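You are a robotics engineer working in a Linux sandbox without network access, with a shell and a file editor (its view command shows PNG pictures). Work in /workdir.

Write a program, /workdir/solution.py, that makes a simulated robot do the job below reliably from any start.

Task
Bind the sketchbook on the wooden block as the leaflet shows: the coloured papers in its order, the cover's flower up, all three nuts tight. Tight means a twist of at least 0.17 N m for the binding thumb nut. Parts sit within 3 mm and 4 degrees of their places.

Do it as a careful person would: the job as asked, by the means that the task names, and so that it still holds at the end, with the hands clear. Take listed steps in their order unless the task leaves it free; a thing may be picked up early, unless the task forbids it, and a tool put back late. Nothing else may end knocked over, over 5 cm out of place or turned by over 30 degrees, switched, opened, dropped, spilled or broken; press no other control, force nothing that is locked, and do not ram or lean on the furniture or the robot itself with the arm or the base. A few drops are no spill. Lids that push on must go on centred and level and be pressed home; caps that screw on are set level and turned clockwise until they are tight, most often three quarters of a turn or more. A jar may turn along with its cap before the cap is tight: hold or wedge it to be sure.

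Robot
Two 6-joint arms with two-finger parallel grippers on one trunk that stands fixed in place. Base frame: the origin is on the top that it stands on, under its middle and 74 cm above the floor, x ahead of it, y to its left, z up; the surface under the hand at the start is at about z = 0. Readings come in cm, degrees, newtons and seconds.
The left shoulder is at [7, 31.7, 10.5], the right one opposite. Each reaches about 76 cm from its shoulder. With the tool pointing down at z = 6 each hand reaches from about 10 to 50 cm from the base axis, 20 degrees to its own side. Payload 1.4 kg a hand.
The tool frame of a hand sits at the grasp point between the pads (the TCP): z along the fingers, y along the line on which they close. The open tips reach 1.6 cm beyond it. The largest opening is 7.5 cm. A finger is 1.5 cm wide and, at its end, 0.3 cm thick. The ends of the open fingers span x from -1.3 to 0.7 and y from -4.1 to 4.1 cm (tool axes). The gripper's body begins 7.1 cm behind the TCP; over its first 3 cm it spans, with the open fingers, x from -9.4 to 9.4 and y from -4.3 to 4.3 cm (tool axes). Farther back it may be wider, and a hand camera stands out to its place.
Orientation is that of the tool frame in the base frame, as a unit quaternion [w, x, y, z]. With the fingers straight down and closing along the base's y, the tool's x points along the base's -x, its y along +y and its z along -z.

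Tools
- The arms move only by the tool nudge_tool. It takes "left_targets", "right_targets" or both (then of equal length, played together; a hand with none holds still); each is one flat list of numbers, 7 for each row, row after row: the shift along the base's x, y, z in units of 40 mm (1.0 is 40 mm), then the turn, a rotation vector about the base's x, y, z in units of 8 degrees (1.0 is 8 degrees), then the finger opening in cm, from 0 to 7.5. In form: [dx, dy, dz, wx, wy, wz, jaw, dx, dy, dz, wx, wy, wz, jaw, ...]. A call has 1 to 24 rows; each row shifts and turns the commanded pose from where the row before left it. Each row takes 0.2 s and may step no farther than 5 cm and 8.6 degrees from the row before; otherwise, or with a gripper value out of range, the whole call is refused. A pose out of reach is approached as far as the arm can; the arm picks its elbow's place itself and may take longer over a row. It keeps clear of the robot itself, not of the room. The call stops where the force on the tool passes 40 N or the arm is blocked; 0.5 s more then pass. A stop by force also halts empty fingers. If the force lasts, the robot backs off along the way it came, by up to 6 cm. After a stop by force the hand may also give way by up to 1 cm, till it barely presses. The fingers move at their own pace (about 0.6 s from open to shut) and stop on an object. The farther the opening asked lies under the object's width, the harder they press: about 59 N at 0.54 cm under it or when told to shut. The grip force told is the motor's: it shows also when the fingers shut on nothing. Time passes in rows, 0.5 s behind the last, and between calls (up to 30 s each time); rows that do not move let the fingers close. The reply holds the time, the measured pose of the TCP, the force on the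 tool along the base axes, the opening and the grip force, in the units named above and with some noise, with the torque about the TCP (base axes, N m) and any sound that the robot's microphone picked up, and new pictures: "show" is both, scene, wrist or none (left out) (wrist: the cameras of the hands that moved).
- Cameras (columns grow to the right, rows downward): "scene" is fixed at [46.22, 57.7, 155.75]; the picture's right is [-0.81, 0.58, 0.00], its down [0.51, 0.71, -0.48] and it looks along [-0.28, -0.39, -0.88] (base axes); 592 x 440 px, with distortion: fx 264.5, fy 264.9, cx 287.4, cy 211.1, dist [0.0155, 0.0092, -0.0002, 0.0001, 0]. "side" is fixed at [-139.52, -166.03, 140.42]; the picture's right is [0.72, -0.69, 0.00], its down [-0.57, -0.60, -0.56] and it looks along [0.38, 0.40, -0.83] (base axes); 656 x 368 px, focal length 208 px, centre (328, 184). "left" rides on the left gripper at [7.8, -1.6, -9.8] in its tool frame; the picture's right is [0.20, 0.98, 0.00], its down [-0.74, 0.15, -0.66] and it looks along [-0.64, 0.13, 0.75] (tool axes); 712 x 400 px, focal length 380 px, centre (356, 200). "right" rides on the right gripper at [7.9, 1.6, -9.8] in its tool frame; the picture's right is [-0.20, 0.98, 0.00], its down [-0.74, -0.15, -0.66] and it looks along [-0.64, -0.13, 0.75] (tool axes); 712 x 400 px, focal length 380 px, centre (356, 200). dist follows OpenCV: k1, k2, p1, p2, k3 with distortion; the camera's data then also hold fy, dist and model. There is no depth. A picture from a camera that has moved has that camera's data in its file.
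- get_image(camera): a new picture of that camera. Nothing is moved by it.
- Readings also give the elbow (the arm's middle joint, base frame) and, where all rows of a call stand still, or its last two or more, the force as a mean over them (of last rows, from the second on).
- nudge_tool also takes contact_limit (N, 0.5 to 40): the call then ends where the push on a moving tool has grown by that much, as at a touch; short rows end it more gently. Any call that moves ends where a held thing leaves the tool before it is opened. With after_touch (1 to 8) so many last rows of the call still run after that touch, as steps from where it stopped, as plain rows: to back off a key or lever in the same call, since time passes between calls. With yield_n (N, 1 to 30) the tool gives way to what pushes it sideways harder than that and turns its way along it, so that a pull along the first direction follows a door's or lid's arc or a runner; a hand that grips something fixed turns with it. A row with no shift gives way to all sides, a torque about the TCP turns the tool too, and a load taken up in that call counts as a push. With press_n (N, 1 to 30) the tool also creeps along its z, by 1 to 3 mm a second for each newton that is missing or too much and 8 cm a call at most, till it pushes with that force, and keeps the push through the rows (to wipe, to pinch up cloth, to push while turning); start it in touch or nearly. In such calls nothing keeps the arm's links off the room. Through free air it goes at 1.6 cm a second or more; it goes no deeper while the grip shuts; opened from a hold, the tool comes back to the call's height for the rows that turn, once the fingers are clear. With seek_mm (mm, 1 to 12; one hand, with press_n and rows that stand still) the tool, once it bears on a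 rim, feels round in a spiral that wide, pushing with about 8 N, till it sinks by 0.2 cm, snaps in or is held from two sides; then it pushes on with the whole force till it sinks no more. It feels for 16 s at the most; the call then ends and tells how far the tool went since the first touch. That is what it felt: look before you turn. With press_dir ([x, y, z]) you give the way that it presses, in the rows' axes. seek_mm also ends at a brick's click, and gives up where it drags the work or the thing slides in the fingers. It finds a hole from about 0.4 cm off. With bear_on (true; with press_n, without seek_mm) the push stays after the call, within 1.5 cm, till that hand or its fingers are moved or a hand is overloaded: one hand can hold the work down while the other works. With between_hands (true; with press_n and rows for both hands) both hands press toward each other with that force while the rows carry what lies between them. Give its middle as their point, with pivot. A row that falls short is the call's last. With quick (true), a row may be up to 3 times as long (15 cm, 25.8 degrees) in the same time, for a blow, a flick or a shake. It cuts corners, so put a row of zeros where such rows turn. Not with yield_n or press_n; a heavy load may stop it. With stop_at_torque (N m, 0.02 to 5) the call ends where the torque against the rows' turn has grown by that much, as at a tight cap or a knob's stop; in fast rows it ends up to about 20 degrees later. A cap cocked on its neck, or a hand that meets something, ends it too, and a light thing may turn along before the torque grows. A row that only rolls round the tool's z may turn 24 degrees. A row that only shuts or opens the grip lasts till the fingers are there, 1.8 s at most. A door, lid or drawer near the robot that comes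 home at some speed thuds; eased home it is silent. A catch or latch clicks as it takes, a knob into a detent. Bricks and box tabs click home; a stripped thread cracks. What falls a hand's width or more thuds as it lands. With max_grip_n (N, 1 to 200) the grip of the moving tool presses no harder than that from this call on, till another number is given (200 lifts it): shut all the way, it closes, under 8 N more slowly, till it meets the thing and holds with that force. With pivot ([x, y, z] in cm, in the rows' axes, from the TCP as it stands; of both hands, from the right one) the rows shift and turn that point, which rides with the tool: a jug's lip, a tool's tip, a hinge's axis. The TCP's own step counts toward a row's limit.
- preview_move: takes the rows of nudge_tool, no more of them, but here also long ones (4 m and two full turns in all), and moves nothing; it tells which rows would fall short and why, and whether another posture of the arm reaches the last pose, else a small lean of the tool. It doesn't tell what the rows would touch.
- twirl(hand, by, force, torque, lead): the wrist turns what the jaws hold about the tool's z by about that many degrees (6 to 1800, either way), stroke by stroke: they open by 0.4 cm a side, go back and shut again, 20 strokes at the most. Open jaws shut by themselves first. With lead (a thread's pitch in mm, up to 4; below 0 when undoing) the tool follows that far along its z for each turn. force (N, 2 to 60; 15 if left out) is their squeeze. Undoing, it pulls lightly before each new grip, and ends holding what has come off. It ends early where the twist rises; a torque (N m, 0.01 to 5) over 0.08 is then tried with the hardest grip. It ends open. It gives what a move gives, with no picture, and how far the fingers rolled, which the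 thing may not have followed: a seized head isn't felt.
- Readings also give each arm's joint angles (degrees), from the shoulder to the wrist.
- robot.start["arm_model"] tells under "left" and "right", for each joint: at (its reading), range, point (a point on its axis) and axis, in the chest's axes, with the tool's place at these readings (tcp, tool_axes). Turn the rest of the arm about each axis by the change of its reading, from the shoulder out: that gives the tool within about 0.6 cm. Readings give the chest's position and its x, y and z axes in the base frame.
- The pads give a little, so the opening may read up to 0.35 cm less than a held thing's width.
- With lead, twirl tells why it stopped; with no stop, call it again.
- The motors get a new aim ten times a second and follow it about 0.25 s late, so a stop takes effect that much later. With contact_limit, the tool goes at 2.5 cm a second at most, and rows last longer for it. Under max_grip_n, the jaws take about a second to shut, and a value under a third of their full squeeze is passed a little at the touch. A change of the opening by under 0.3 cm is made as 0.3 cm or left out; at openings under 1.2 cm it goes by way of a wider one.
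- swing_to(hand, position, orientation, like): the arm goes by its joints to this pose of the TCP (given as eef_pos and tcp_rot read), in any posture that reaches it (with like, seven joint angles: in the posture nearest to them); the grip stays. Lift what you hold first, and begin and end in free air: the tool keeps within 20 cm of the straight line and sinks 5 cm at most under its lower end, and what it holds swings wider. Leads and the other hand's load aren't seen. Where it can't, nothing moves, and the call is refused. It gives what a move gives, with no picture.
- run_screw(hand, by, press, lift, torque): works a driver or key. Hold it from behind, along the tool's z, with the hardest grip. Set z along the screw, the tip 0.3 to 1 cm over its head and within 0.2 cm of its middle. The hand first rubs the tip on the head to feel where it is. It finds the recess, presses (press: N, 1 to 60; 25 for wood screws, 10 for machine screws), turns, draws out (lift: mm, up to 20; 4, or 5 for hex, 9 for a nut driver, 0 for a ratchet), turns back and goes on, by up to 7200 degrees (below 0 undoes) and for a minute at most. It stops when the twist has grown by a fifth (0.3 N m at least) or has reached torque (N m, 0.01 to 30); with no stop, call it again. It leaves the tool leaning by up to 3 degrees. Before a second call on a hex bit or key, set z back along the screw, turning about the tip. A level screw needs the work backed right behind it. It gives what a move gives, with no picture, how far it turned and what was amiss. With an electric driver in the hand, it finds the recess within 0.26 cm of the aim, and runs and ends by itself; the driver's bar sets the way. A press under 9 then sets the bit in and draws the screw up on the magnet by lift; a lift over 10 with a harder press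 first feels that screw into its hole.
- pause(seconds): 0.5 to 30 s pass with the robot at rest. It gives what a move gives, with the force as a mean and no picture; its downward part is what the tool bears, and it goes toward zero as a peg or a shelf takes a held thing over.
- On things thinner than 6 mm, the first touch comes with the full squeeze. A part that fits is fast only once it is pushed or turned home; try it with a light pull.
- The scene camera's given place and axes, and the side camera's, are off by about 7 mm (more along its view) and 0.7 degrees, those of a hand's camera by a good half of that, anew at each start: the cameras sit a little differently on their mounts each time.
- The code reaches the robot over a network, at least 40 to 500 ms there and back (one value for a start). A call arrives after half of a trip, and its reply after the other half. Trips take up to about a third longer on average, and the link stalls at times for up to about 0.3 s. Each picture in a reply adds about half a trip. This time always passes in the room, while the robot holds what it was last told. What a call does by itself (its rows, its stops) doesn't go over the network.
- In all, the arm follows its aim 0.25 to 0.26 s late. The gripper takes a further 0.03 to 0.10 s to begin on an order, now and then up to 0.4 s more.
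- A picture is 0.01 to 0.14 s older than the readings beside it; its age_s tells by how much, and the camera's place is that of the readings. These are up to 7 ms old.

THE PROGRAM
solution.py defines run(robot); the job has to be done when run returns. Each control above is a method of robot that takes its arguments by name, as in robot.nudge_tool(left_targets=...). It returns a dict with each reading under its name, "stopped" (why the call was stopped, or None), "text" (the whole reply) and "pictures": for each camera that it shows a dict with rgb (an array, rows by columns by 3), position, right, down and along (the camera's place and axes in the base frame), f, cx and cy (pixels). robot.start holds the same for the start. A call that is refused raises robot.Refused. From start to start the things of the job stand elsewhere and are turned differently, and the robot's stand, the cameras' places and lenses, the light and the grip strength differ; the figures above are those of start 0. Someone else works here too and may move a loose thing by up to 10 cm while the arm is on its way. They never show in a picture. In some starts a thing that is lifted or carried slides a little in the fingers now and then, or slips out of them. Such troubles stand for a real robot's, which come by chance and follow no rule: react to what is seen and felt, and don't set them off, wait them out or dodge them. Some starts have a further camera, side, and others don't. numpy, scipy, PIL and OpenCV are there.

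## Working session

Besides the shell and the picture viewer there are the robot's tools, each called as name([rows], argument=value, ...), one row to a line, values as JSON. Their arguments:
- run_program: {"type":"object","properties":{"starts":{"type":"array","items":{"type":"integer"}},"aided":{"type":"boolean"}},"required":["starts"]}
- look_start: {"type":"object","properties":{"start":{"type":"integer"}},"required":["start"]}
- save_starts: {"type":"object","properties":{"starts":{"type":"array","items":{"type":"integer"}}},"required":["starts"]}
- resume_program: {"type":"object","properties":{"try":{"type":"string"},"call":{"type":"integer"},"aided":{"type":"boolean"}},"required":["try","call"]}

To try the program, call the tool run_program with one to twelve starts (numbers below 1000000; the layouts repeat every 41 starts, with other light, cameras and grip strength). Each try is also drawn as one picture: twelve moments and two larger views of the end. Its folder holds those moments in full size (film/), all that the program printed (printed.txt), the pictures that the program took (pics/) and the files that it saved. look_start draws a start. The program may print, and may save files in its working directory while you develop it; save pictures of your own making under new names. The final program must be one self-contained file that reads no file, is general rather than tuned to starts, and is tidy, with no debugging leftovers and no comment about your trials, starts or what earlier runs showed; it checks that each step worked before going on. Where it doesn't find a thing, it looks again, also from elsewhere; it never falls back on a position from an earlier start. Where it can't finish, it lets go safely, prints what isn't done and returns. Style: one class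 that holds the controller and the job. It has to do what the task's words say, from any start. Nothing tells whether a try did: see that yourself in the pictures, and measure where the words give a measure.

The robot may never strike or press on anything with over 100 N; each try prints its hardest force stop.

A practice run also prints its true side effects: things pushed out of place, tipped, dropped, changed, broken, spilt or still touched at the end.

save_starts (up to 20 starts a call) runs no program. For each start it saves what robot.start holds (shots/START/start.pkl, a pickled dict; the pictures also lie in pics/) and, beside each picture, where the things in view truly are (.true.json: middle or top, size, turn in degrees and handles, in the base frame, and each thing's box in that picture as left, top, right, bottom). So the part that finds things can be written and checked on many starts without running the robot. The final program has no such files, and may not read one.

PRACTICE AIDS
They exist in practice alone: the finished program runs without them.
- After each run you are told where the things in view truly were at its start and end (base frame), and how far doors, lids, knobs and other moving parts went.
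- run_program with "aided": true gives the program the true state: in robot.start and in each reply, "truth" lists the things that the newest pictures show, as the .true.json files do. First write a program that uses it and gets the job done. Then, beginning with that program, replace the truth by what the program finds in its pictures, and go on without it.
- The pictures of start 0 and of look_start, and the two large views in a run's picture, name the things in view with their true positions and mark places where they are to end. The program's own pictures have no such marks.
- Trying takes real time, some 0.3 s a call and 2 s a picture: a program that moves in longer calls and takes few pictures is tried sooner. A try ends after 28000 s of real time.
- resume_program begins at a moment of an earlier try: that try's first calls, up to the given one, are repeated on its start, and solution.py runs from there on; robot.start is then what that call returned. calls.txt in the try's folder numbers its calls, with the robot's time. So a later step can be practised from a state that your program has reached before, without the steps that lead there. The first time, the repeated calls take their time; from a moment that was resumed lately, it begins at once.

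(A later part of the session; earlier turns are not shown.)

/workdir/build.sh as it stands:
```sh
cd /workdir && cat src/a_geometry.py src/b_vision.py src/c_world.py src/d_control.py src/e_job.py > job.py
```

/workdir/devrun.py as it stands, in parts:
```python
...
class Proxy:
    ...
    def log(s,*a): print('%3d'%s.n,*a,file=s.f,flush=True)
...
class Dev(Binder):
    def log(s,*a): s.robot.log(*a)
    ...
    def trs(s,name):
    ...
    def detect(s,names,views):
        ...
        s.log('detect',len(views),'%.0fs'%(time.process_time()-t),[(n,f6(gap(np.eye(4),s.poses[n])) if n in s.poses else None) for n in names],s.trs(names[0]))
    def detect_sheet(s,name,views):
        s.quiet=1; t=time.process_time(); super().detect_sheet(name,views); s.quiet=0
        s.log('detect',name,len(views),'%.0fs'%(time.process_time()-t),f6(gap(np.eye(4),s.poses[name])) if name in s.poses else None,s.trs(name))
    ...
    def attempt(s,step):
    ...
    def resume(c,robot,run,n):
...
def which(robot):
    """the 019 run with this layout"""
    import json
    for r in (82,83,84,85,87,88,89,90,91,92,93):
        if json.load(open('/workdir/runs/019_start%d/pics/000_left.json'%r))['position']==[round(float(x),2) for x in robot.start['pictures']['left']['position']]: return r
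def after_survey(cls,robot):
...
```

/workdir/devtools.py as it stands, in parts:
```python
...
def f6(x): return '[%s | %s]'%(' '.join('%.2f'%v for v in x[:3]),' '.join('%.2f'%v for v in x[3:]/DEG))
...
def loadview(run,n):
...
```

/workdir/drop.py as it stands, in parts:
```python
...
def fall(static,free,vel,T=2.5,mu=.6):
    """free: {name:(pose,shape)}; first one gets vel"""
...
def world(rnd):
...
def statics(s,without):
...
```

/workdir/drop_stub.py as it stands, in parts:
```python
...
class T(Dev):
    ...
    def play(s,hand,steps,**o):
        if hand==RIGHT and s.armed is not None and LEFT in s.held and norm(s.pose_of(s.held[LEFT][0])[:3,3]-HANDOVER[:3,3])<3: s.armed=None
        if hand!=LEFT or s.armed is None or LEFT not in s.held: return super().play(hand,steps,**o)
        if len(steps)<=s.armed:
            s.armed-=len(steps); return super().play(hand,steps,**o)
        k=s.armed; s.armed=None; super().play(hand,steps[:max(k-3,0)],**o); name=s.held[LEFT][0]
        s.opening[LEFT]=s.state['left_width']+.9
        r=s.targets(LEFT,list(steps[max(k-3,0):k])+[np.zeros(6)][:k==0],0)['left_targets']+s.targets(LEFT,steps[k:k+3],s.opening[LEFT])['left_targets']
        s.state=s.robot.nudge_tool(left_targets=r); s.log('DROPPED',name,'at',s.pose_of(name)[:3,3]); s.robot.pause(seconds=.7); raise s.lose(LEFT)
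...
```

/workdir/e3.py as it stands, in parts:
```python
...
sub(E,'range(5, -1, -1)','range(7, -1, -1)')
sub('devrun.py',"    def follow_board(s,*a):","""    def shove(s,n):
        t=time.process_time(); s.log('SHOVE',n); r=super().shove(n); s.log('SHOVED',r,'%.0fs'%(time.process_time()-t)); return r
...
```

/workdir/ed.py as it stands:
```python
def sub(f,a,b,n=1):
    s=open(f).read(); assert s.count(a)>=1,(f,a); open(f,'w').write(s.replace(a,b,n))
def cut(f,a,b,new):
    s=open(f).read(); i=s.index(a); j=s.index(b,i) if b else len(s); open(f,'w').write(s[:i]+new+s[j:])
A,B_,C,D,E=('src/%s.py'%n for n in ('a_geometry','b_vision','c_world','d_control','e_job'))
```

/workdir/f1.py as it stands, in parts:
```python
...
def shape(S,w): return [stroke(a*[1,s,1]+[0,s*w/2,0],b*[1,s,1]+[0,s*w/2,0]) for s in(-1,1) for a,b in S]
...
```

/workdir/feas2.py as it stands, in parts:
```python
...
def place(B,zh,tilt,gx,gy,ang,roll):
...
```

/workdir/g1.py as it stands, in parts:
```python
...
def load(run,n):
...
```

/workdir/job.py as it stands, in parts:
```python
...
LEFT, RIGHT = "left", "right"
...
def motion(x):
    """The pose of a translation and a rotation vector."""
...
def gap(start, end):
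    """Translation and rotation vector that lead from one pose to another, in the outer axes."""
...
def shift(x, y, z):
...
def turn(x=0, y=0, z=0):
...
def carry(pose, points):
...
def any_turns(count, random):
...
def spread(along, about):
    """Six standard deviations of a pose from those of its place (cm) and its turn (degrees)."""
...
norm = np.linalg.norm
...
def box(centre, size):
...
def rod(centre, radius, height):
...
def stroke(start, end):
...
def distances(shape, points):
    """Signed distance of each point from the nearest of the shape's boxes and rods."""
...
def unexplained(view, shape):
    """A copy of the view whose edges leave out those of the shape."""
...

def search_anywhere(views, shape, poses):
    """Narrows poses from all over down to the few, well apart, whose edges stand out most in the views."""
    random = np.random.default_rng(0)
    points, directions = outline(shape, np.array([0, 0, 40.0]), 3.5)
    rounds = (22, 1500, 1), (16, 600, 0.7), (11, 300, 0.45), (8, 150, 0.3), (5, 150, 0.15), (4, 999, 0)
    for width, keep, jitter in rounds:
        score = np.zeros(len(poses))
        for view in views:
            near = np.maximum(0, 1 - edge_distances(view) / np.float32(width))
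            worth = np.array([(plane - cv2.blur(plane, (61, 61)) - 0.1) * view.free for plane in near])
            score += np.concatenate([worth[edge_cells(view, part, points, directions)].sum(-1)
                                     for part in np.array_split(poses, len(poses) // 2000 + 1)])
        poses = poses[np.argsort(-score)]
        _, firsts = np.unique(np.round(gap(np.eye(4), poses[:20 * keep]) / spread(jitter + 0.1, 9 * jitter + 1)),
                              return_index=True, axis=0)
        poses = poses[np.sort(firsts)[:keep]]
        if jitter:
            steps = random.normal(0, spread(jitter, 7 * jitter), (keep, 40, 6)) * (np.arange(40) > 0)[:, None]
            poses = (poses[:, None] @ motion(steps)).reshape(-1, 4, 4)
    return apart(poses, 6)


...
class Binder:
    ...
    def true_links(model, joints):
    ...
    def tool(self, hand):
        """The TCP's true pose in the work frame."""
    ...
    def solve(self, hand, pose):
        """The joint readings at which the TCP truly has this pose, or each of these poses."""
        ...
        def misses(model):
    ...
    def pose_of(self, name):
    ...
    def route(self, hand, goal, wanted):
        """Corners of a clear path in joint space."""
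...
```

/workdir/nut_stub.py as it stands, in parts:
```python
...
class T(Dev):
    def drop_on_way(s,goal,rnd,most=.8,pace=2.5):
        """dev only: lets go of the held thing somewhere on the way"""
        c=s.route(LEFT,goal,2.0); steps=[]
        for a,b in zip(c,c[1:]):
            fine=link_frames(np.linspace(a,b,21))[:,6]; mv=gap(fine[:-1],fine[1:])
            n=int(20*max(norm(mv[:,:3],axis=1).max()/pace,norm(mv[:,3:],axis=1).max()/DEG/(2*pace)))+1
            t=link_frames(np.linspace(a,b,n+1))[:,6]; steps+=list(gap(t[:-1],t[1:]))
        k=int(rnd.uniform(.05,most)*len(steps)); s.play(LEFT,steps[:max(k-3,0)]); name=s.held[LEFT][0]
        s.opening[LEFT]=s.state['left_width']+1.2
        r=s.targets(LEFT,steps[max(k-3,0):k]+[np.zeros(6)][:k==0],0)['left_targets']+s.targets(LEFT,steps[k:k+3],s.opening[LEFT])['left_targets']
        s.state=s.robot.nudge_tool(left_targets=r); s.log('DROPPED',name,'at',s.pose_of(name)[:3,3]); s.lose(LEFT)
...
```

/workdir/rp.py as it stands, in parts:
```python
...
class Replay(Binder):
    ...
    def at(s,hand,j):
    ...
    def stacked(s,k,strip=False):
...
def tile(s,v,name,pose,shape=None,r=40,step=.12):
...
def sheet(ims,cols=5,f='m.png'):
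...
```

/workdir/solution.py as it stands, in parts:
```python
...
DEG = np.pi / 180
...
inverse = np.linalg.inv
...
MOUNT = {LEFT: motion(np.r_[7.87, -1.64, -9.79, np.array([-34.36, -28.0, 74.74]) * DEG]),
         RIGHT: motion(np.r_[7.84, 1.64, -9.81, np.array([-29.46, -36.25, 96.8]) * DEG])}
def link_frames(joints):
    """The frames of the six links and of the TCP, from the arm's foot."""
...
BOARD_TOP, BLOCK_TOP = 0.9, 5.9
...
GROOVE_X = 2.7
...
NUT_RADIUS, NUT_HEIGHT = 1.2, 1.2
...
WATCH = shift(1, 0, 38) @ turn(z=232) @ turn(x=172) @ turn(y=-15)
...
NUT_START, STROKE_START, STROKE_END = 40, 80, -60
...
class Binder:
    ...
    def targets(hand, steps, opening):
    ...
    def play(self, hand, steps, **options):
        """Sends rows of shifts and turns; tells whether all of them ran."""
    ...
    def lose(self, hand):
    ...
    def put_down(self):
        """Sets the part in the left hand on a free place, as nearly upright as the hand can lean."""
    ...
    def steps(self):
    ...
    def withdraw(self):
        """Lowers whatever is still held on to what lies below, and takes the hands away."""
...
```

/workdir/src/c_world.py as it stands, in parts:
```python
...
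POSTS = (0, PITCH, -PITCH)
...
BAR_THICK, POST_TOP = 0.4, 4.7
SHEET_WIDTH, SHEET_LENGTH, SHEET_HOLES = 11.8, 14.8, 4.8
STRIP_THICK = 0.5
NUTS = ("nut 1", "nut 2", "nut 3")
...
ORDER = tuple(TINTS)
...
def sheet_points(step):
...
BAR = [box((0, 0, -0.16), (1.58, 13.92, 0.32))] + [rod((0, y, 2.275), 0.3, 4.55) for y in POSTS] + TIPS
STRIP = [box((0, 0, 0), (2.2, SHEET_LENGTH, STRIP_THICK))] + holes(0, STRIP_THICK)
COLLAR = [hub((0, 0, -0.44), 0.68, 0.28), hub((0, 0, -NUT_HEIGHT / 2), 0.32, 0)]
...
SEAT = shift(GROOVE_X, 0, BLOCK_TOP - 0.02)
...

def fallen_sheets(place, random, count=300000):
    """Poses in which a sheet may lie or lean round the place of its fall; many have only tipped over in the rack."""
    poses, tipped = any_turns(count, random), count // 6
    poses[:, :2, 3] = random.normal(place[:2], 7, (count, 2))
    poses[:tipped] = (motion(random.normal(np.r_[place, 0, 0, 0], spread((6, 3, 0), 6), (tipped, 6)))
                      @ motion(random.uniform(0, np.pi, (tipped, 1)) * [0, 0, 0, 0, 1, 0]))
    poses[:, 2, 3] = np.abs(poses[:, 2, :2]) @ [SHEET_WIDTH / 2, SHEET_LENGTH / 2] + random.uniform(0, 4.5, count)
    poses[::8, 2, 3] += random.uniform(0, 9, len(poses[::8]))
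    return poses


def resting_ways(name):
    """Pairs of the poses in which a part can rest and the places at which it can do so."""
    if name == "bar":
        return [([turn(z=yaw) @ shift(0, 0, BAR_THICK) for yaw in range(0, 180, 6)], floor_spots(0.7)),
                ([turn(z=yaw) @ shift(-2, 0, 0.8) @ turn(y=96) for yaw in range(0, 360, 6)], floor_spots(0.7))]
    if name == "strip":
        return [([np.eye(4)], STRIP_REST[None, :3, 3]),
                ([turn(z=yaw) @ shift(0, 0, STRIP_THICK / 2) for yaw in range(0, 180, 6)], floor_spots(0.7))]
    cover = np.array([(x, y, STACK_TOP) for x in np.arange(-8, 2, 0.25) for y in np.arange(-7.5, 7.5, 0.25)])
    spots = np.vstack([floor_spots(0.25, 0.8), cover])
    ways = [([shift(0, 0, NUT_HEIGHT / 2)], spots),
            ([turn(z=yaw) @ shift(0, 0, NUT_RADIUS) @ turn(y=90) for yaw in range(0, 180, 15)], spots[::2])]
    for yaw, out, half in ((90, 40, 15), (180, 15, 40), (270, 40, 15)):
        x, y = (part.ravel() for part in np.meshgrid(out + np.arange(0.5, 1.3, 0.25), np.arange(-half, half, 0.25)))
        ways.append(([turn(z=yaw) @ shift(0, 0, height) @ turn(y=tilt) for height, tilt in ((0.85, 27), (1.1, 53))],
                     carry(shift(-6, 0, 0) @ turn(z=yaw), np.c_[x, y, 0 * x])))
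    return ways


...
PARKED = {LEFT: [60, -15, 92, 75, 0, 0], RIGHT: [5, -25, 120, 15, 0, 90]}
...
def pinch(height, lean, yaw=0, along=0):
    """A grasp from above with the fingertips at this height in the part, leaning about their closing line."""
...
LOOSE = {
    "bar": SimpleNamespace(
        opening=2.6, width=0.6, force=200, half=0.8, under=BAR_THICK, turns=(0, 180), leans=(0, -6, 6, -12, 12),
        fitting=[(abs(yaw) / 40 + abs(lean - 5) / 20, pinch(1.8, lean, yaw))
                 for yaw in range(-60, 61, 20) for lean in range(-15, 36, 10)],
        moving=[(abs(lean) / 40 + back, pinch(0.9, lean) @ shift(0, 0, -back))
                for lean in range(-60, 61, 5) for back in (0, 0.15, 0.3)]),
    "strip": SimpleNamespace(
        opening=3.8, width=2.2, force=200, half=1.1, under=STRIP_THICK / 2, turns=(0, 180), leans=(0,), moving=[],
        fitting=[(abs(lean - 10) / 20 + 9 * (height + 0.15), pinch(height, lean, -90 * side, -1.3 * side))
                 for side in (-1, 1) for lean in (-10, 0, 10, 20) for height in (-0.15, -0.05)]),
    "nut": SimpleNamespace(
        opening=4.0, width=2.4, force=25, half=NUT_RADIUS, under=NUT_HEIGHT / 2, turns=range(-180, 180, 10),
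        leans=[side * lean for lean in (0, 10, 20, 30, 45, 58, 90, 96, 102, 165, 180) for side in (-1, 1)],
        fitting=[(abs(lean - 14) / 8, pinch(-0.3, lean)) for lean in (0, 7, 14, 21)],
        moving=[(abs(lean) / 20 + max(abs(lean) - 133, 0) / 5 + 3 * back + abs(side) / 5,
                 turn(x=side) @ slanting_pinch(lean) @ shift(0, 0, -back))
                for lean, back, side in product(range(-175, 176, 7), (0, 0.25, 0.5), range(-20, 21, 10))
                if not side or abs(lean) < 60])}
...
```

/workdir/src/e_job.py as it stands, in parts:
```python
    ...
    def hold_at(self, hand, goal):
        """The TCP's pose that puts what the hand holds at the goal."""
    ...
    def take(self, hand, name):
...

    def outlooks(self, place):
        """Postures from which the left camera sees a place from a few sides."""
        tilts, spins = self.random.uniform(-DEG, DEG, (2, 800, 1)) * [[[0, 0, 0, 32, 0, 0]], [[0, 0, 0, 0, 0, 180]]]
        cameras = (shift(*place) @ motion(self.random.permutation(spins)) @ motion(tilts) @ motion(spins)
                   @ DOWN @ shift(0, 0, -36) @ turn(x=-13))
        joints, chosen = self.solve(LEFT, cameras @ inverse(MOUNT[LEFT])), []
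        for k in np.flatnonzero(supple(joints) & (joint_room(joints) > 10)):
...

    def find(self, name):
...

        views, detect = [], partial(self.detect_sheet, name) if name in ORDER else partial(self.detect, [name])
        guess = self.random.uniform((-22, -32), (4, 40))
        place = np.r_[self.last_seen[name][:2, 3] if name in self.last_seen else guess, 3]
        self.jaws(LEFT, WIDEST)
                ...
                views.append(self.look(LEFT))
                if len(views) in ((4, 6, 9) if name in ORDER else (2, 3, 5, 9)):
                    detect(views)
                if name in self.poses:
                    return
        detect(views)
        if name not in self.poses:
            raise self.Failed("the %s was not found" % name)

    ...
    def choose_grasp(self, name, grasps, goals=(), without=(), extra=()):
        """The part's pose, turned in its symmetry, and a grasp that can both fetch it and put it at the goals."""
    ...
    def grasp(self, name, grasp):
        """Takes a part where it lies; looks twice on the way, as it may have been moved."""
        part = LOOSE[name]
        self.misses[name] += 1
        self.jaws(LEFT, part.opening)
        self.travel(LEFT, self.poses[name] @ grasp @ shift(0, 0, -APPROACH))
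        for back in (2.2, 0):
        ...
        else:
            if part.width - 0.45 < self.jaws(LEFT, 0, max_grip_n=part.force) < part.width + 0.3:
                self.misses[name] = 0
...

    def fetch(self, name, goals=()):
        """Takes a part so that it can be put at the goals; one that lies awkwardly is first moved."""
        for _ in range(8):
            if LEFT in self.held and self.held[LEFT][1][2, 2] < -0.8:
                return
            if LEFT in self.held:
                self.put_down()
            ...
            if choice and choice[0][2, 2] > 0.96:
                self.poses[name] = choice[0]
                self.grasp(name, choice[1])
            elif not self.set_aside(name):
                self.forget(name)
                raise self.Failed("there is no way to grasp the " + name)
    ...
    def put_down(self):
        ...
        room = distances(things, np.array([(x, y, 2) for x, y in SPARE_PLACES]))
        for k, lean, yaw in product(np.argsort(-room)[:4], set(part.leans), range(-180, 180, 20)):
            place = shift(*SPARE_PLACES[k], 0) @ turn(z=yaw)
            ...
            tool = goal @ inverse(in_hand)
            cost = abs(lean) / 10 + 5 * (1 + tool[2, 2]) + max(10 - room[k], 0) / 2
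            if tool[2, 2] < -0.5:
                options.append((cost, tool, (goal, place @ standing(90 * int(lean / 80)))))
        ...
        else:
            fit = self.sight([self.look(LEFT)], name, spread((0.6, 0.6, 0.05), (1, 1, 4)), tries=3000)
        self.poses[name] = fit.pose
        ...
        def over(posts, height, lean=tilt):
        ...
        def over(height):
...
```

```bash
cd /workdir && cat > drops.py <<'EOF'
from drop import *
L=pickle.load(open('layouts.pkl','rb'))
SH={'strip':[STRIP[0]],'bar':[box((0,0,-.2),(1.6,14,.4))]+[rod((0,y,2.35),.3,4.7) for y in POSTS]}
class K(Replay):
    """kinematic stand-in: grasps always work, releases are simulated"""
    def grasp(s,name,g):
        s.at(LEFT,s.solve(LEFT,s.poses[name]@g)); s.state['left_width']=2.2; s.tr.append('g%.0f/%.0f'%(np.degrees(np.arccos(-g[2,2])),np.degrees(np.arccos(-s.tool(LEFT)[2,2])))); s.take(LEFT,name); return True
    def travel(s,h,P,**k): s.at(h,s.solve(h,P))
    def line(s,h,P,**k): s.at(h,s.solve(h,P)); return True
    def lift(s,h,by,**k): s.at(h,s.solve(h,shift(0,0,by)@s.tool(h))); return True
    def back_off(s,*a): pass
    def jaws(s,*a,**k): pass
    def look(s,h): pass
    def watch_held(s,*a): return s.pose_of(s.held[LEFT][0])
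    def still_there(s,n): return True
    def sight(s,v,name,*a,**k): return SimpleNamespace(share=1,pose=s.true)
    def let_go(s,h,o,lands=None):
        n=s.held[h][0]; P=s.pose_of(n)@motion(s.random.normal(0,spread(.02,1))); P[2,3]+=.1; del s.held[h]; s.true=s.settle(n,P,np.zeros(6)); s.poses[n]=s.true
        s.tr.append('put%.0f>%.0f'%(np.degrees(np.arccos(P[2,2])),np.degrees(np.arccos(np.clip(s.true[2,2],-1,1)))))
    def settle(s,n,P,v):
        P=fall(statics(s,[n]),{n:(P,SH[n])},v,T=2,mu=s.mu)[n]
        return P@turn(y=180) if n=='strip' and P[2,2]<0 else P
    def find(s,n): s.poses[n]=s.last_seen[n]
n=sys.argv[1]
for seed in range(int(sys.argv[2]),int(sys.argv[3])):
    rnd=np.random.default_rng(seed); s=world(rnd); s.__class__=K; s.tr=[]; s.mu=rnd.uniform(.4,.9)
    if n=='strip':
        s.stacked(8); goals=[shift(2.7,0,z)@turn(y=-4) for z in (9.75,12.8)]
    else:
        goals=[SEAT,shift(0,0,3)@SEAT]; bs=[b for B,_,b in L.values() if tuple(B[:2])==s.B]; b=bs[rnd.integers(len(bs))]
        s.poses[n]=b if np.shape(b)==(4,4) else shift(*b[0][:2],b[0][2]-2.15)@turn(z=b[1]+90)
    c=s.choose_grasp(n,LOOSE[n].fitting,goals)
    if not c: continue
    s.poses[n]=c[0]; s.grasp(n,c[1]); s.lift(LEFT,4); cs=s.route(LEFT,s.solve(LEFT,s.hold_at(LEFT,goals[1])),2.)
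    pts=np.vstack([np.linspace(a,b,int(np.abs(a-b).max()/2)+2) for a,b in zip(cs,cs[1:])]); i=int(rnd.uniform(0,.8)*(len(pts)-1)); s.at(LEFT,pts[i])
    d=np.diff(s.true_links(s.model[LEFT],pts[i:i+2])[:,6,:3,3],axis=0)[0]; P0=s.pose_of(n); del s.held[LEFT]
    P=s.poses[n]=s.settle(n,P0,np.r_[d/(norm(d)+1e-6)*.12,rnd.normal(0,2,3)]); s.tr=[]; t=time.time(); s.at(LEFT,PARKED[LEFT])
    try: s.fetch(n,goals); r='OK'
    except s.Failed as e: r='FAIL '+str(e)[:20]
    print(seed,s.B,P0[:3,3].round(),P[:3,3].round(1),'roll %.0f slope %.0f t%.0f'%(*np.degrees(np.arcsin(np.abs(P[2,:2]))),np.degrees(np.arccos(np.clip(P[2,2],-1,1)))),r,' '.join(s.tr),flush=True)
EOF
python3 -c "
import pickle; L=pickle.load(open('layouts.pkl','rb')); print(list(L.values())[0])"; (python3 drops.py strip 0 40 > s0.txt 2>&1 &  python3 drops.py bar 0 40 > b0.txt 2>&1; wait); cat s0.txt; cat b0.txt
```

```text
(array([41., 34.,  0.]), [(array([-15.8,  -2.8,   1.5]), 0), (array([ 1. , 13.4,  1.5]), 0)], [(array([-12.2,  24.7,   3.5]), 89.0, 0)])
0 (36, 39) [ -1. -13.  14.] [  0.4 -11.4   5.1] roll 52 slope 26 t65 FAIL there is no way to g 
1 (36, 34) [ -7. -22.  10.] [ -5.4 -20.1   1.1] roll 0 slope 0 t0 FAIL there is no way to g 
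2 (36, 39) [ -4. -18.  12.] [ -3.5 -16.7   1.1] roll 0 slope 0 t0 OK g10/10
3 (36, 39) [-13. -25.   7.] [-12.  -24.3   1.7] roll 33 slope 0 t33 FAIL there is no way to g 
4 (41, 39) [ -1. -19.  21.] [  0.3 -17.5   3. ] roll 0 slope 14 t14 OK g0/14
5 (41, 39) [ -1. -18.  21.] [ -0.  -16.2   1.1] roll 0 slope 0 t0 OK g10/10
6 (36, 34) [ -2. -18.  12.] [ -0.8 -15.1   1.1] roll 0 slope 0 t0 OK g20/20
7 (36, 39) [-16. -27.   6.] [-14.7 -26.6   2.1] roll 0 slope 0 t0 OK g10/10
8 (41, 39) [ -1. -19.  21.] [ -0.1 -16.5   1.1] roll 0 slope 0 t0 OK g10/10
9 (36, 34) [  2. -13.  14.] [  3.4 -11.9   1.1] roll 0 slope 0 t0 FAIL there is no way to g 
10 (36, 39) [-14. -26.   7.] [-12.6 -25.    2.1] roll 11 slope 6 t13 OK g20/18
11 (41, 34) [ 2. -8. 16.] [  3.3 -14.    1.1] roll 0 slope 0 t0 OK g10/10
12 (41, 39) [ -4. -23.  18.] [ -2.6 -22.1   4.1] roll 0 slope 0 t0 OK g10/10
13 (36, 39) [ -0. -13.  14.] [  3.9 -13.5   1.1] roll 0 slope 0 t0 OK g20/20
14 (41, 34) [  0. -16.  19.] [  1.2 -13.3   1.1] roll 0 slope 0 t0 OK g10/10
15 (36, 39) [-14. -25.   7.] [-12.4 -24.9   1.8] roll 38 slope 0 t38 FAIL there is no way to g 
16 (41, 39) [  1. -10.  16.] [  3.  -18.8   1.1] roll 0 slope 0 t0 FAIL there is no way to g 
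17 (41, 39) [ -1. -19.  21.] [ -0.1 -17.    2.9] roll 7 slope 12 t14 OK g10/24
18 (36, 39) [ -7. -21.  11.] [ -6.3 -19.6   1.1] roll 0 slope 0 t0 OK g0/0
19 (41, 39) [  0. -13.  18.] [  3.3 -12.3   1.1] roll 0 slope 0 t0 FAIL there is no way to g 
20 (36, 39) [  0. -12.  14.] [  0.9 -10.7   6.2] roll 20 slope 40 t47 FAIL there is no way to g 
21 (36, 34) [ 5. -9. 15.] [ 9.5 -9.8  0.8] roll 36 slope 0 t36 FAIL there is no way to g 
22 (36, 39) [  0. -12.  14.] [  0.7 -10.4   6.5] roll 16 slope 44 t49 FAIL there is no way to g 
23 (41, 34) [  1. -10.  16.] [  4.3 -10.1   2.9] roll 43 slope 8 t44 FAIL there is no way to g 
24 (36, 34) [-14. -26.   7.] [-10.7 -25.5   1.1] roll 0 slope 0 t0 FAIL there is no way to g 
25 (41, 39) [ -5. -24.  16.] [ -3.3 -23.2   4.1] roll 0 slope 0 t0 OK g10/10
26 (36, 39) [ -8. -21.  11.] [ -6.5 -19.9   1.1] roll 0 slope 0 t0 OK g10/10
27 (41, 34) [-16. -27.   6.] [-14.7 -27.1   2.1] roll 0 slope 0 t0 OK g10/10
28 (41, 39) [ -1. -20.  22.] [ -0.1 -17.9   2.9] roll 12 slope 12 t17 FAIL there is no way to g 
29 (36, 39) [-15. -27.   6.] [-14.3 -26.2   2.1] roll 0 slope 0 t0 OK g10/10
30 (41, 34) [ 1. -9. 16.] [  3.7 -14.5   1.5] roll 21 slope 0 t21 FAIL there is no way to g 
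31 (41, 39) [-13. -27.   8.] [-11.9 -26.8   1.9] roll 13 slope 4 t14 FAIL there is no way to g 
32 (36, 39) [  0. -12.  14.] [  3.4 -12.5   1.1] roll 0 slope 0 t0 FAIL there is no way to g 
33 (36, 39) [ -4. -17.  13.] [ -2.6 -15.6   1.1] roll 0 slope 0 t0 OK g20/20
34 (41, 34) [  1. -11.  17.] [  3.1 -12.4   1.1] roll 0 slope 0 t0 FAIL there is no way to g 
35 (41, 34) [-16. -27.   6.] [-14.7 -26.8   2.1] roll 0 slope 0 t0 OK g10/10
36 (36, 34) [ -6. -21.  10.] [ -4.4 -19.9   2.9] roll 29 slope 10 t31 FAIL there is no way to g 
37 (41, 34) [  0. -17.  20.] [ -0.8 -15.3   1.1] roll 0 slope 0 t0 OK g10/10
38 (41, 34) [-13. -27.   8.] [-10.5 -27.3   2. ] roll 73 slope 0 t73 FAIL there is no way to g 
39 (36, 39) [ -3. -17.  13.] [ -2.2 -15.2   1.1] roll 0 slope 0 t0 OK g10/10
Traceback (most recent call last):
AttributeError: 'list' object has no attribute 'shape'

During handling of the above exception, another exception occurred:

Traceback (most recent call last):
  File "/workdir/drops.py", line 31, in <module>
    s.poses[n]=b if np.shape(b)==(4,4) else shift(*b[0][:2],b[0][2]-2.15)@turn(z=b[1]+90)
                    ~~~~~~~~^^^
ValueError: setting an array element with a sequence. The requested array has an inhomogeneous shape after 2 dimensions. The detected shape was (1, 3) + inhomogeneous part.
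```

```bash
cd /workdir && cat > e2.py <<'EOF'
from ed import *
cut(C,'def fallen_sheets(','def resting_ways(','''def fallen_poses(place, width, random, count=300000):
    """Poses in which a sheet or the strip may lie or lean round the place of its fall; many have only tipped over."""
    poses, tipped = any_turns(count, random), count // 6
    poses[:, :2, 3] = random.normal(place[:2], 7, (count, 2))
    poses[:tipped] = (motion(random.normal(np.r_[place, 0, 0, 0], spread((6, 3, 0), 6), (tipped, 6)))
                      @ motion(random.uniform(0, np.pi, (tipped, 1)) * [0, 0, 0, 0, 1, 0]))
    poses[:, 2, 3] = np.abs(poses[:, 2, :2]) @ [width / 2, SHEET_LENGTH / 2] + random.uniform(0, 4.5, count)
    poses[::8, 2, 3] += random.uniform(0, 9, len(poses[::8]))
    return poses


''')
sub(C,'STRIP_THICK = 0.5','STRIP_WIDTH, STRIP_THICK = 2.2, 0.5')
sub(C,'(2.2, SHEET_LENGTH, STRIP_THICK)','(STRIP_WIDTH, SHEET_LENGTH, STRIP_THICK)')
cut(C,'    "bar": SimpleNamespace(','    "nut": SimpleNamespace(','''    "bar": SimpleNamespace(
        opening=2.6, width=0.6, force=200, half=0.8, under=BAR_THICK, turns=(0, 180),
        leans=(0, -6, 6, -12, 12, -96, 96),
        fitting=[(abs(yaw) / 40 + abs(lean - 5) / 20, pinch(1.8, lean, yaw))
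                 for yaw in range(-60, 61, 20) for lean in range(-15, 36, 10)],
        moving=[(abs(lean) / 40 + back, pinch(0.9, lean) @ shift(0, 0, -back))
                for lean in range(-60, 61, 5) for back in (0, 0.15, 0.3)]
        + [(9, pinch(2.2, side * lean) @ shift(0, 0, 0.3)) for lean in range(70, 121, 10) for side in (-1, 1)]),
    "strip": SimpleNamespace(
        opening=3.4, width=STRIP_WIDTH, force=200, half=STRIP_WIDTH / 2, under=STRIP_THICK / 2, turns=(0, 180),
        leans=range(-60, 61, 15),
        fitting=[(abs(lean - 10) / 20 + 9 * (height + 0.15), pinch(height, lean, -90 * side, -1.3 * side))
                 for side in (-1, 1) for lean in (-10, 0, 10, 20) for height in (-0.15, -0.05)],
        moving=[(abs(lean) / 40 + abs(along) / 7 + abs(roll) / 90, turn(y=roll) @ pinch(height, lean, 90, along))
                for roll, height in ((0, -0.15), (0, -0.03), (-90, 0.2), (90, 0.2)) for lean in range(-50, 51, 10)
                for along in np.linspace(-6.8, 6.8, 9)]),
''')
cut(E,'    def detect_sheet(','    def outlooks(','''    def detect_fallen(self, name, views):
        """Searches the views for a sheet or the strip, which may lean on other things in any way."""
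        scene, width = self.scene(), SHEET_WIDTH if name in ORDER else STRIP_WIDTH
        poses = search_anywhere([unexplained(view, scene) for view in views], [box((0, 0, 0), (width, SHEET_LENGTH, 0))],
                                fallen_poses(self.last_seen[name][:3, 3], width, self.random))
        fits = [self.sight(views, name, spread(0.8, (6, 70 / width, 6)), expected=pose, tries=2000, step=0.5)
                for pose in poses]
        if name in ORDER:
            fits.append(self.sight(views, name, spread((0.5, 2, 0.1), (0.3, 1.5, 3)), expected=self.slots[name],
                                   tries=2000, step=0.5))
        inside = sheet_points(1) * [width / SHEET_WIDTH, 1, 0]
        fits = [fit for fit in fits if fit.share > 0.77 and fit.matched > 100
                and (distances(scene, carry(fit.pose, inside)) < 0).mean() < 0.25]
        if fits:
            pose = max(fits, key=lambda fit: fit.share * fit.matched).pose
            self.poses[name] = pose @ turn(y=180 * (pose[2, 2] < 0))
            self.tumbled.add(name)

''')
sub(E,'''        views, detect = [], partial(self.detect_sheet, name) if name in ORDER else partial(self.detect, [name])
        guess = self.random.uniform((-22, -32), (4, 40))
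''','''        def detect():
            if name not in ORDER:
                self.detect([name], views)
            if name in ORDER + ("strip",) and name not in self.poses and len(views) > 3:
                self.detect_fallen(name, views)

        views, guess = [], self.random.uniform((-22, -32), (4, 40))
''')
sub(E,'''                if len(views) in ((4, 6, 9) if name in ORDER else (2, 3, 5, 9)):
                    detect(views)
                if name in self.poses:
                    return
        detect(views)
''','''                if len(views) in (2, 4, 6, 9):
                    detect()
                if name in self.poses:
                    return
        detect()
''')
sub(E,'''        part = LOOSE[name]
        self.misses[name] += 1
''','''        part = LOOSE[name]
        width = part.width if abs(grasp[2, 1]) < 0.7 else 2 * part.under
        self.misses[name] += 1
''')
sub(E,'''if part.width - 0.45 < self.jaws(LEFT, 0, max_grip_n=part.force) < part.width + 0.3:''','''if max(width - 0.45, 0.15) < self.jaws(LEFT, 0, max_grip_n=part.force) < width + 0.3:''')
sub(E,'''            if LEFT in self.held and self.held[LEFT][1][2, 2] < -0.8:
                return
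''','''            if LEFT in self.held and name not in self.tumbled and self.held[LEFT][1][2, 2] < -0.8:
                return
''')
sub(E,'''                self.poses[name] = choice[0]
                self.grasp(name, choice[1])
''','''                self.poses[name] = choice[0]
                self.tumbled.discard(name)
                self.grasp(name, choice[1])
''')
sub(E,'''        self.poses[name] = choice[0]
        if self.grasp(name, choice[1]):
''','''        self.poses[name] = choice[0]
        self.tumbled.add(name)
        if self.grasp(name, choice[1]):
''')
sub(E,'''            cost = abs(lean) / 10 + 5 * (1 + tool[2, 2]) + max(10 - room[k], 0) / 2
''','''            outward = place[:2, 3] - self.model[LEFT][:2]
            cost = (abs(lean) / 10 + 5 * (1 + tool[2, 2]) + max(10 - room[k], 0) / 2
                    + (abs(lean) > 80) * (1 + goal[:2, 2] @ outward / norm(outward)))
''')
sub(E,'''spread((0.6, 0.6, 0.05), (1, 1, 4)), tries=3000)''','''spread(0.5, (2, 5, 4)), tries=3000)''')
sub('devrun.py','def detect_sheet(','def detect_fallen('); sub('devrun.py','super().detect_sheet(','super().detect_fallen(')
sub('drops.py',"s.poses[n]=b if np.shape(b)==(4,4) else shift(*b[0][:2],b[0][2]-2.15)@turn(z=b[1]+90)","b=b[0]; s.poses[n]=shift(*b[0][:2],b[0][2]-2.15)@turn(z=b[1]+90)")
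EOF
python3 e2.py && sh build.sh && (python3 drops.py strip 0 40 > s0.txt 2>&1 &  python3 drops.py bar 0 40 > b0.txt 2>&1; wait); grep -c OK s0.txt; grep -v "OK g[0-9/]*$" s0.txt; grep -c OK b0.txt;  grep -v "OK g[0-9/]*$" b0.txt
```

```text
36
0 (36, 39) [ -1. -13.  14.] [  0.4 -11.4   5.1] roll 52 slope 26 t65 OK g90/54 put61>0 g10/10
1 (36, 34) [ -7. -22.  10.] [ -5.4 -20.1   1.1] roll 0 slope 0 t0 OK g0/0 put2>0 g10/10
3 (36, 39) [-13. -25.   7.] [-12.  -24.3   1.7] roll 33 slope 0 t33 FAIL there is no way to g 
9 (36, 34) [  2. -13.  14.] [  3.4 -11.9   1.1] roll 0 slope 0 t0 OK g20/20 put2>0 g10/10
15 (36, 39) [-14. -25.   7.] [-12.4 -24.9   1.8] roll 38 slope 0 t38 FAIL there is no way to g 
19 (41, 39) [  0. -13.  18.] [  3.3 -12.3   1.1] roll 0 slope 0 t0 OK g10/10 put1>0 g10/10
20 (36, 39) [  0. -12.  14.] [  0.9 -10.7   6.2] roll 20 slope 40 t47 FAIL there is no way to g 
21 (36, 34) [ 5. -9. 15.] [ 9.5 -9.8  0.8] roll 36 slope 0 t36 FAIL there is no way to g 
22 (36, 39) [  0. -12.  14.] [  0.7 -10.4   6.5] roll 16 slope 44 t49 OK g30/23 put1>0 g10/10
23 (41, 34) [  1. -10.  16.] [  4.3 -10.1   2.9] roll 43 slope 8 t44 OK g40/63 put2>0 g10/10
24 (36, 34) [-14. -26.   7.] [-10.7 -25.5   1.1] roll 0 slope 0 t0 OK g0/0 put2>0 g10/10
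28 (41, 39) [ -1. -20.  22.] [ -0.1 -17.9   2.9] roll 12 slope 12 t17 OK g0/17 put1>0 g10/10
30 (41, 34) [ 1. -9. 16.] [  3.7 -14.5   1.5] roll 21 slope 0 t21 OK g0/21 put2>0 g10/10
31 (41, 39) [-13. -27.   8.] [-11.9 -26.8   1.9] roll 13 slope 4 t14 OK g10/14 put1>0 g10/10
36 (36, 34) [ -6. -21.  10.] [ -4.4 -19.9   2.9] roll 29 slope 10 t31 OK g0/31 put2>0 g10/10
38 (41, 34) [-13. -27.   8.] [-10.5 -27.3   2. ] roll 73 slope 0 t73 OK g90/26 put60>0 g10/10
1
0 (36, 39) [-5.  9. 12.] [-3.9  9.5  6. ] roll 18 slope 41 t46 OK g70/58 put12>0 g5/5
Traceback (most recent call last):
  File "/workdir/drops.py", line 31, in <module>
    b=b[0]; s.poses[n]=shift(*b[0][:2],b[0][2]-2.15)@turn(z=b[1]+90)
      ~^^^
IndexError: list index out of range
```

```bash
cd /workdir && python3 - <<'EOF'
from ed import *
sub(E,"pose @ turn(y=180 * (pose[2, 2] < 0))",'pose @ turn(y=180 * (name == "strip" and pose[2, 2] < 0))')
sub('drops.py',"if tuple(B[:2])==s.B]; b=bs","if tuple(B[:2])==s.B and b]; b=bs")
EOF
sh build.sh; cat > g2.py <<'EOF'
from g1 import *
s=load('037_start144',723); s.held={}; s.poses.pop('strip',None); s.last_seen['strip']=shift(-9,-23,12)
ns=sorted(int(f[:4]) for f in os.listdir('runs/037_start144/views') if 735<int(f[:4])<812); print(ns)
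for part in (ns[:4],ns[:6],ns[-9:-5]):
    V=[loadview('037_start144',n) for n in part]; t=time.time(); s.detect_fallen('strip',V)
    P=s.poses.get('strip'); print(part,None if P is None else f6(gap(np.eye(4),P)),'%.0fs'%(time.time()-t))
    if P is not None:
        c=s.choose_grasp('strip',LOOSE['strip'].moving); print('tilt',np.degrees(np.arccos(P[2,2])),c and f6(gap(np.eye(4),c[1])))
        sheet([tile(s,v,'strip',P,r=90,step=.4) for v in V[:4]],4); s.poses.pop('strip')
EOF
(python3 drops.py bar 1 45 > b0.txt 2>&1 & python3 g2.py; wait);  grep -c OK b0.txt;  grep -v "OK g[0-9/]*$" b0.txt
```

```text
[745, 749, 753, 755, 757, 759, 761, 764, 767, 769, 771, 774, 776, 779, 781, 785, 788, 790, 792, 794, 796, 798, 800, 803, 806, 808, 810]
[745, 749, 753, 755] [-9.18 -23.86 3.69 | 17.21 -60.01 56.53] 4s
tilt 59.611430498148984 [-0.00 -0.55 1.35 | -116.40 116.40 20.53]
[745, 749, 753, 755, 757, 759] [-9.18 -23.86 3.69 | 67.52 19.06 -105.04] 6s
tilt 59.417065582468275 [-0.00 -0.55 1.35 | -116.40 116.40 20.53]
[792, 794, 796, 798] None 4s
36
1 (36, 34) [-2. 15. 20.] [-1.3 16.3  7.6] roll 0 slope 69 t69 OK g50/76 put1>0 g5/5
2 (36, 39) [-7. 11. 18.] [-7.6  7.2  1.7] roll 84 slope 0 t96 OK g55/41 put12>0 g5/5
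3 (36, 39) [-17.  20.   6.] [-17.9  20.4   1.7] roll 84 slope 0 t96 FAIL the bar could not be g120/24 put96>96 g100/4 put96>96 g80/16 put96>96 g80/16 put95>96 g80/16 put96>96 g80/16 put95>96 g80/16 put96>96 g80/16 put97>96
4 (41, 39) [-9.  8.  9.] [-9.5  6.6  1.7] roll 84 slope 0 t96 OK g45/51 put1>0 g5/5
5 (41, 39) [-20.  10.   8.] [-18.4   8.4   1.7] roll 84 slope 0 t96 OK g45/51 put1>0 g5/5
9 (36, 34) [-1. 14. 19.] [-0.2 13.8  4.2] roll 0 slope 24 t24 FAIL there is no way to g 
12 (41, 39) [-21.   9.   7.] [-22.   11.1   1.6] roll 79 slope 6 t98 OK g120/22 put96>96 g55/41 put2>0 g5/5
13 (36, 39) [-5.  9. 12.] [-2.2 12.1  1.7] roll 84 slope 0 t96 FAIL there is no way to g 
16 (41, 39) [-8.  8.  9.] [-8.8  6.3  1.7] roll 84 slope 0 t96 OK g45/51 put1>0 g5/5
18 (36, 39) [-4.  8. 13.] [-3.8  5.5  6.7] roll 83 slope 1 t97 OK g45/52 put2>0 g5/5
19 (41, 39) [-9.  8.  9.] [-8.8  7.7  3.9] roll 20 slope 20 t29 OK g0/29 put1>0 g5/5
21 (36, 34) [ 3.  1. 12.] [ 6.4 -0.6  5.8] roll 2 slope 2 t178 FAIL there is no way to g 
26 (36, 39) [-12.  14.  14.] [-12.2  11.7   1.7] roll 84 slope 0 t96 OK g45/51 put1>0 g5/5
34 (41, 34) [ 6. -5. 22.] [ 8.4 -5.3  1.7] roll 41 slope 0 t41 OK g70/29 put12>0 g5/5
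36 (36, 34) [ 6.  4. 13.] [6.1 1.6 1.7] roll 86 slope 0 t86 FAIL there is no way to g 
37 (41, 34) [-0.  9. 13.] [3.  9.7 5.9] roll 2 slope 3 t177 FAIL there is no way to g 
39 (36, 39) [-19.  33.  14.] [-20.8  33.1   1.7] roll 74 slope 2 t106 FAIL the bar could not be g120/14 put97>96 g110/14 put94>96 g100/4 put96>96 g80/16 put95>96 g80/16 put96>96 g80/16 put97>96 g80/16 put97>96 g80/16 put96>96
41 (41, 39) [-11.  34.  20.] [-15.   41.7   1.4] roll 84 slope 5 t93 OK g40/53 put1>0 g5/5
44 (41, 39) [-11.  34.  20.] [-11.6  39.7   1.7] roll 77 slope 5 t102 FAIL there is no way to g 
```

View /workdir/m.png

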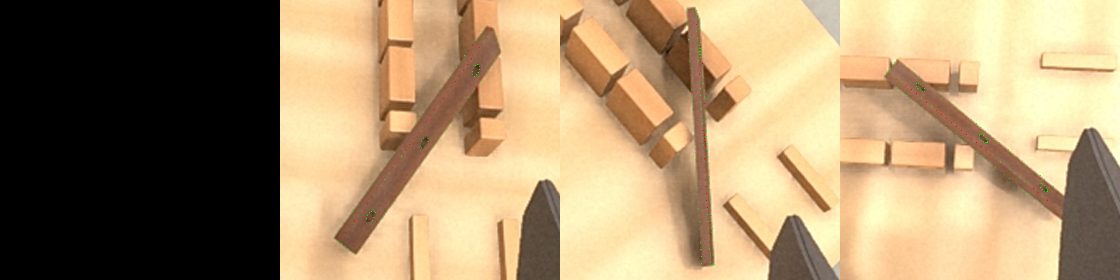

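```bash
cd /workdir && cat > e3.py <<'EOF'
from ed import *
cut(E,'    def detect_fallen(','    def outlooks(','''    def detect_fallen(self, name, views):
        """Searches the views for a long part that may lean on other things in any way."""
        scene, width = self.scene(), SHEET_WIDTH if name in ORDER else 2 * LOOSE[name].half
        frame = [box((0, 0, 0), (width, SHEET_LENGTH - 0.9 * (name == "bar"), 0))]
        frame += [stroke((0, y, 0), (0, y, POST_TOP)) for y in POSTS if name == "bar"]
        poses = search_anywhere([unexplained(view, scene) for view in views], frame, 3.5 if name in ORDER else 2,
                                fallen_poses(self.last_seen[name][:3, 3], width, self.random))
        fits = [self.sight(views, name, spread(0.8, (6, 70 / (width + 1), 6)), expected=pose, tries=2000, step=0.5)
                for pose in poses]
        if name in ORDER:
            fits.append(self.sight(views, name, spread((0.5, 2, 0.1), (0.3, 1.5, 3)), expected=self.slots[name],
                                   tries=2000, step=0.5))
        inside = sheet_points(1) * [width / SHEET_WIDTH, 1, 0]
        fits = [fit for fit in fits if fit.share > 0.77 and fit.matched > 100
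                and (distances(scene, carry(fit.pose, inside)) < 0).mean() < 0.25]
        if fits:
            pose = max(fits, key=lambda fit: fit.share * fit.matched).pose
            self.poses[name] = pose @ turn(y=180 * (name == "strip" and pose[2, 2] < 0))
            self.tumbled.add(name)

''')
sub(B_,'def search_anywhere(views, shape, poses):','def search_anywhere(views, shape, step, poses):')
sub(B_,'np.array([0, 0, 40.0]), 3.5)','np.array([0, 0, 40.0]), step)')
sub(E,'''if name in ORDER + ("strip",) and name not in self.poses and len(views) > 3:''','''if name not in NUTS and name in self.last_seen and name not in self.poses and len(views) > 3:''')
sub(C,'Poses in which a sheet or the strip may lie','Poses in which a long part may lie')
sub(E,'''(1 + goal[:2, 2] @ outward / norm(outward)))''','''(goal[:2, 2] @ outward / norm(outward) + 1 + abs(norm(outward) - 32) / 4))''')
sub(E,'''np.argsort(-room)[:4], set(part.leans)''','''np.argsort(-room)[:8], set(part.leans)''')
EOF
python3 e3.py; sh build.sh; cat > g3.py <<'EOF'
from g1 import *
ims=[]
for run,st,n0,n1,ls in (('037_start141',39,53,72,(-18,23,13)),('037_start150',39,53,62,(-18,27,12)),('037_start151',39,53,60,(-15,12,8)),('037_start144',723,740,762,(-9,-23,12))):
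    s=load(run,st); s.held={}; name='strip' if st>100 else 'bar'; s.poses.pop(name,None); s.last_seen[name]=shift(*ls)
    ns=sorted(int(f[:4]) for f in os.listdir('runs/%s/views'%run) if n0<int(f[:4])<n1)[:4]
    V=[loadview(run,n) for n in ns]
    for k in range(3):
        t=time.time(); s.detect_fallen(name,V)
        P=s.poses.pop(name,None); print(run,ns,None if P is None else (P[:3,3],P[:3,2],P[:3,1]),'%.0fs'%(time.time()-t))
EOF
(python3 drops.py bar 1 45 > b0.txt 2>&1 & python3 g3.py; wait);  grep -c OK b0.txt;  grep "FAIL\|put9" b0.txt
```

```text
037_start141 [56, 58, 61, 64] (array([-16.71,  23.12,   1.74]), array([-0.18,  0.98, -0.11]), array([0.98, 0.19, 0.01])) 5s
037_start141 [56, 58, 61, 64] (array([-16.7 ,  23.12,   1.72]), array([-0.19,  0.98, -0.11]), array([0.98, 0.19, 0.01])) 5s
037_start141 [56, 58, 61, 64] (array([-16.7 ,  23.12,   1.72]), array([-0.19,  0.98, -0.11]), array([-0.98, -0.19, -0.01])) 5s
037_start150 [55, 58, 61] (array([-18.58,  31.5 ,   1.35]), array([-0.,  0.,  1.]), array([-0.94,  0.34, -0.  ])) 4s
037_start150 [55, 58, 61] (array([-18.58,  31.5 ,   1.35]), array([-0.,  0.,  1.]), array([-0.94,  0.34, -0.  ])) 4s
037_start150 [55, 58, 61] (array([-18.58,  31.5 ,   1.35]), array([0., 0., 1.]), array([ 0.94, -0.34,  0.  ])) 4s
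037_start151 [55, 57] (array([-19.15,  13.79,   1.34]), array([ 0.  , -0.03,  1.  ]), array([ 0.44, -0.9 , -0.03])) 3s
037_start151 [55, 57] (array([-19.15,  13.8 ,   1.33]), array([ 0.  , -0.03,  1.  ]), array([ 0.44, -0.9 , -0.03])) 3s
037_start151 [55, 57] (array([-19.15,  13.79,   1.34]), array([ 0.  , -0.03,  1.  ]), array([ 0.44, -0.9 , -0.03])) 2s
037_start144 [745, 749, 753, 755] (array([ -9.17, -23.87,   3.66]), array([-0.59, -0.63,  0.5 ]), array([ 0.8 , -0.56,  0.23])) 4s
037_start144 [745, 749, 753, 755] (array([ -9.17, -23.87,   3.66]), array([-0.59, -0.63,  0.5 ]), array([ 0.8 , -0.56,  0.23])) 4s
037_start144 [745, 749, 753, 755] (array([ -9.17, -23.87,   3.66]), array([-0.59, -0.63,  0.5 ]), array([ 0.8 , -0.56,  0.23])) 4s
38
3 (36, 39) [-17.  20.   6.] [-17.9  20.4   1.7] roll 84 slope 0 t96 OK g120/24 put96>96 g90/6 put96>97 g45/52 put3>0 g5/5
9 (36, 34) [-1. 14. 19.] [-0.2 13.8  4.2] roll 0 slope 24 t24 FAIL there is no way to g 
12 (41, 39) [-21.   9.   7.] [-22.   11.1   1.6] roll 79 slope 6 t98 OK g120/22 put96>96 g55/41 put2>0 g5/5
13 (36, 39) [-5.  9. 12.] [-2.2 12.1  1.7] roll 84 slope 0 t96 FAIL there is no way to g 
21 (36, 34) [ 3.  1. 12.] [ 6.4 -0.6  5.8] roll 2 slope 2 t178 FAIL there is no way to g 
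36 (36, 34) [ 6.  4. 13.] [6.1 1.6 1.7] roll 86 slope 0 t86 FAIL there is no way to g 
37 (41, 34) [-0.  9. 13.] [3.  9.7 5.9] roll 2 slope 3 t177 FAIL there is no way to g 
39 (36, 39) [-19.  33.  14.] [-20.8  33.1   1.7] roll 74 slope 2 t106 OK g120/14 put97>96 g55/41 put10>0 g5/5
44 (41, 39) [-11.  34.  20.] [-11.6  39.7   1.7] roll 77 slope 5 t102 FAIL there is no way to g 
```

```bash
cd /workdir && cp -r src src_v11 && cat > loose_stub.py <<'EOF'
import sys; sys.path.insert(0,'/workdir')
from devrun import *
class T(Dev):
    def drop_on_way(s,goal,rnd,least=.05,most=.7,pace=2.5):
        """dev only: lets go of the held thing somewhere on the way"""
        c=s.route(LEFT,goal,2.0); steps=[]
        for a,b in zip(c,c[1:]):
            fine=link_frames(np.linspace(a,b,21))[:,6]; mv=gap(fine[:-1],fine[1:])
            n=int(20*max(norm(mv[:,:3],axis=1).max()/pace,norm(mv[:,3:],axis=1).max()/DEG/(2*pace)))+1
            t=link_frames(np.linspace(a,b,n+1))[:,6]; steps+=list(gap(t[:-1],t[1:]))
        k=int(rnd.uniform(least,most)*len(steps)); s.play(LEFT,steps[:max(k-3,0)]); name=s.held[LEFT][0]
        s.opening[LEFT]=s.state['left_width']+1.2
        r=s.targets(LEFT,steps[max(k-3,0):k]+[np.zeros(6)][:k==0],0)['left_targets']+s.targets(LEFT,steps[k:k+3],s.opening[LEFT])['left_targets']
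        s.state=s.robot.nudge_tool(left_targets=r); s.log('DROPPED',name,'at',s.pose_of(name)[:3,3]); s.lose(LEFT)
    def trial(s,name,goals,to,rnd,drop=True,**k):
        s.nt=7
        try:
            s.attempt(partial(s.fetch,name,goals)); s.look(LEFT); s.log('HELD',name,f6(gap(np.eye(4),s.pose_of(name))),s.trs(name))
            if drop: s.drop_on_way(s.solve(LEFT,to()),rnd,**k)
            return True
        except (s.Failed,Abort) as e:
            if str(e)=='time': raise
            s.log('GAVE UP',name,e); print('gave up',name,e)
            if LEFT in s.held: s.withdraw()
def run(robot):
    rnd=np.random.default_rng(int(robot.start['pictures']['left']['rgb'].sum())%99991 if 'left' in robot.start.get('pictures',{}) else 5)
    on_tip=shift(GROOVE_X,0,BLOCK_TOP+POST_TOP+NUT_HEIGHT/2)@turn(z=NUT_START); ng=[on_tip@shift(0,0,2),on_tip@turn(z=STROKE_END-NUT_START)]
    try:
        if robot.start['t']>100:
            s=T.resume(robot,'037_start144',723); s.robot.cap=robot.start['t']+750; s.shapes['strip']=STRIP; s.state=robot.pause(seconds=0.5); s.robot.n+=1
            g=[shift(2.7,0,z)@turn(y=-4) for z in (9.75,12.8)]
            for k in range(5):
                if not s.trial('strip',g,lambda:s.hold_at(LEFT,g[1]),rnd,k<4,most=.55): break
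            else: s.nt=6; s.attempt(s.lay_strip)
        else:
            s=T(Proxy(robot)); s.robot.cap=800; s.attempt(s.survey_left); s.attempt(s.survey_right)
            g=[SEAT,shift(0,0,3)@SEAT]
            for k in range(3):
                if not s.trial('bar',g,lambda:s.hold_at(LEFT,g[1]),rnd,k<2,least=.25,most=.65): break
            else: s.nt=6; s.attempt(s.seat_bar)
        for name in NUTS:
            if name in s.poses:
                for k in range(4):
                    if not s.trial(name,ng,lambda:WATCH@inverse(MOUNT[LEFT]),rnd,k<3,least=.2): break
                else: s.put_down()
    except Exception: traceback.print_exc(limit=-3,file=sys.stdout)
EOF
cp loose_stub.py solution.py; python3 -c "import solution"; python3 -c "
import pickle
L=pickle.load(open('layouts.pkl','rb'))
print([(k,tuple(int(x) for x in v[0][:2])) for k,v in L.items()])"
```

```text
[(0, (41, 34)), (1, (41, 34)), (2, (41, 34)), (3, (41, 34)), (4, (36, 39)), (5, (41, 34)), (6, (41, 34)), (7, (41, 34)), (8, (41, 34)), (9, (41, 34)), (10, (41, 39)), (11, (41, 34)), (12, (41, 34)), (13, (36, 34)), (14, (36, 34)), (15, (41, 34)), (16, (41, 34)), (17, (36, 39)), (18, (36, 39)), (19, (41, 34)), (20, (41, 34)), (21, (41, 34)), (22, (41, 34)), (23, (36, 39)), (24, (36, 34)), (25, (41, 34)), (26, (41, 34)), (27, (41, 34)), (28, (36, 39)), (29, (41, 34)), (30, (41, 39)), (31, (41, 34)), (32, (41, 34)), (33, (41, 34)), (34, (41, 34)), (35, (41, 34)), (36, (41, 34)), (37, (41, 34)), (38, (36, 34)), (39, (41, 34)), (40, (41, 34))]
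```

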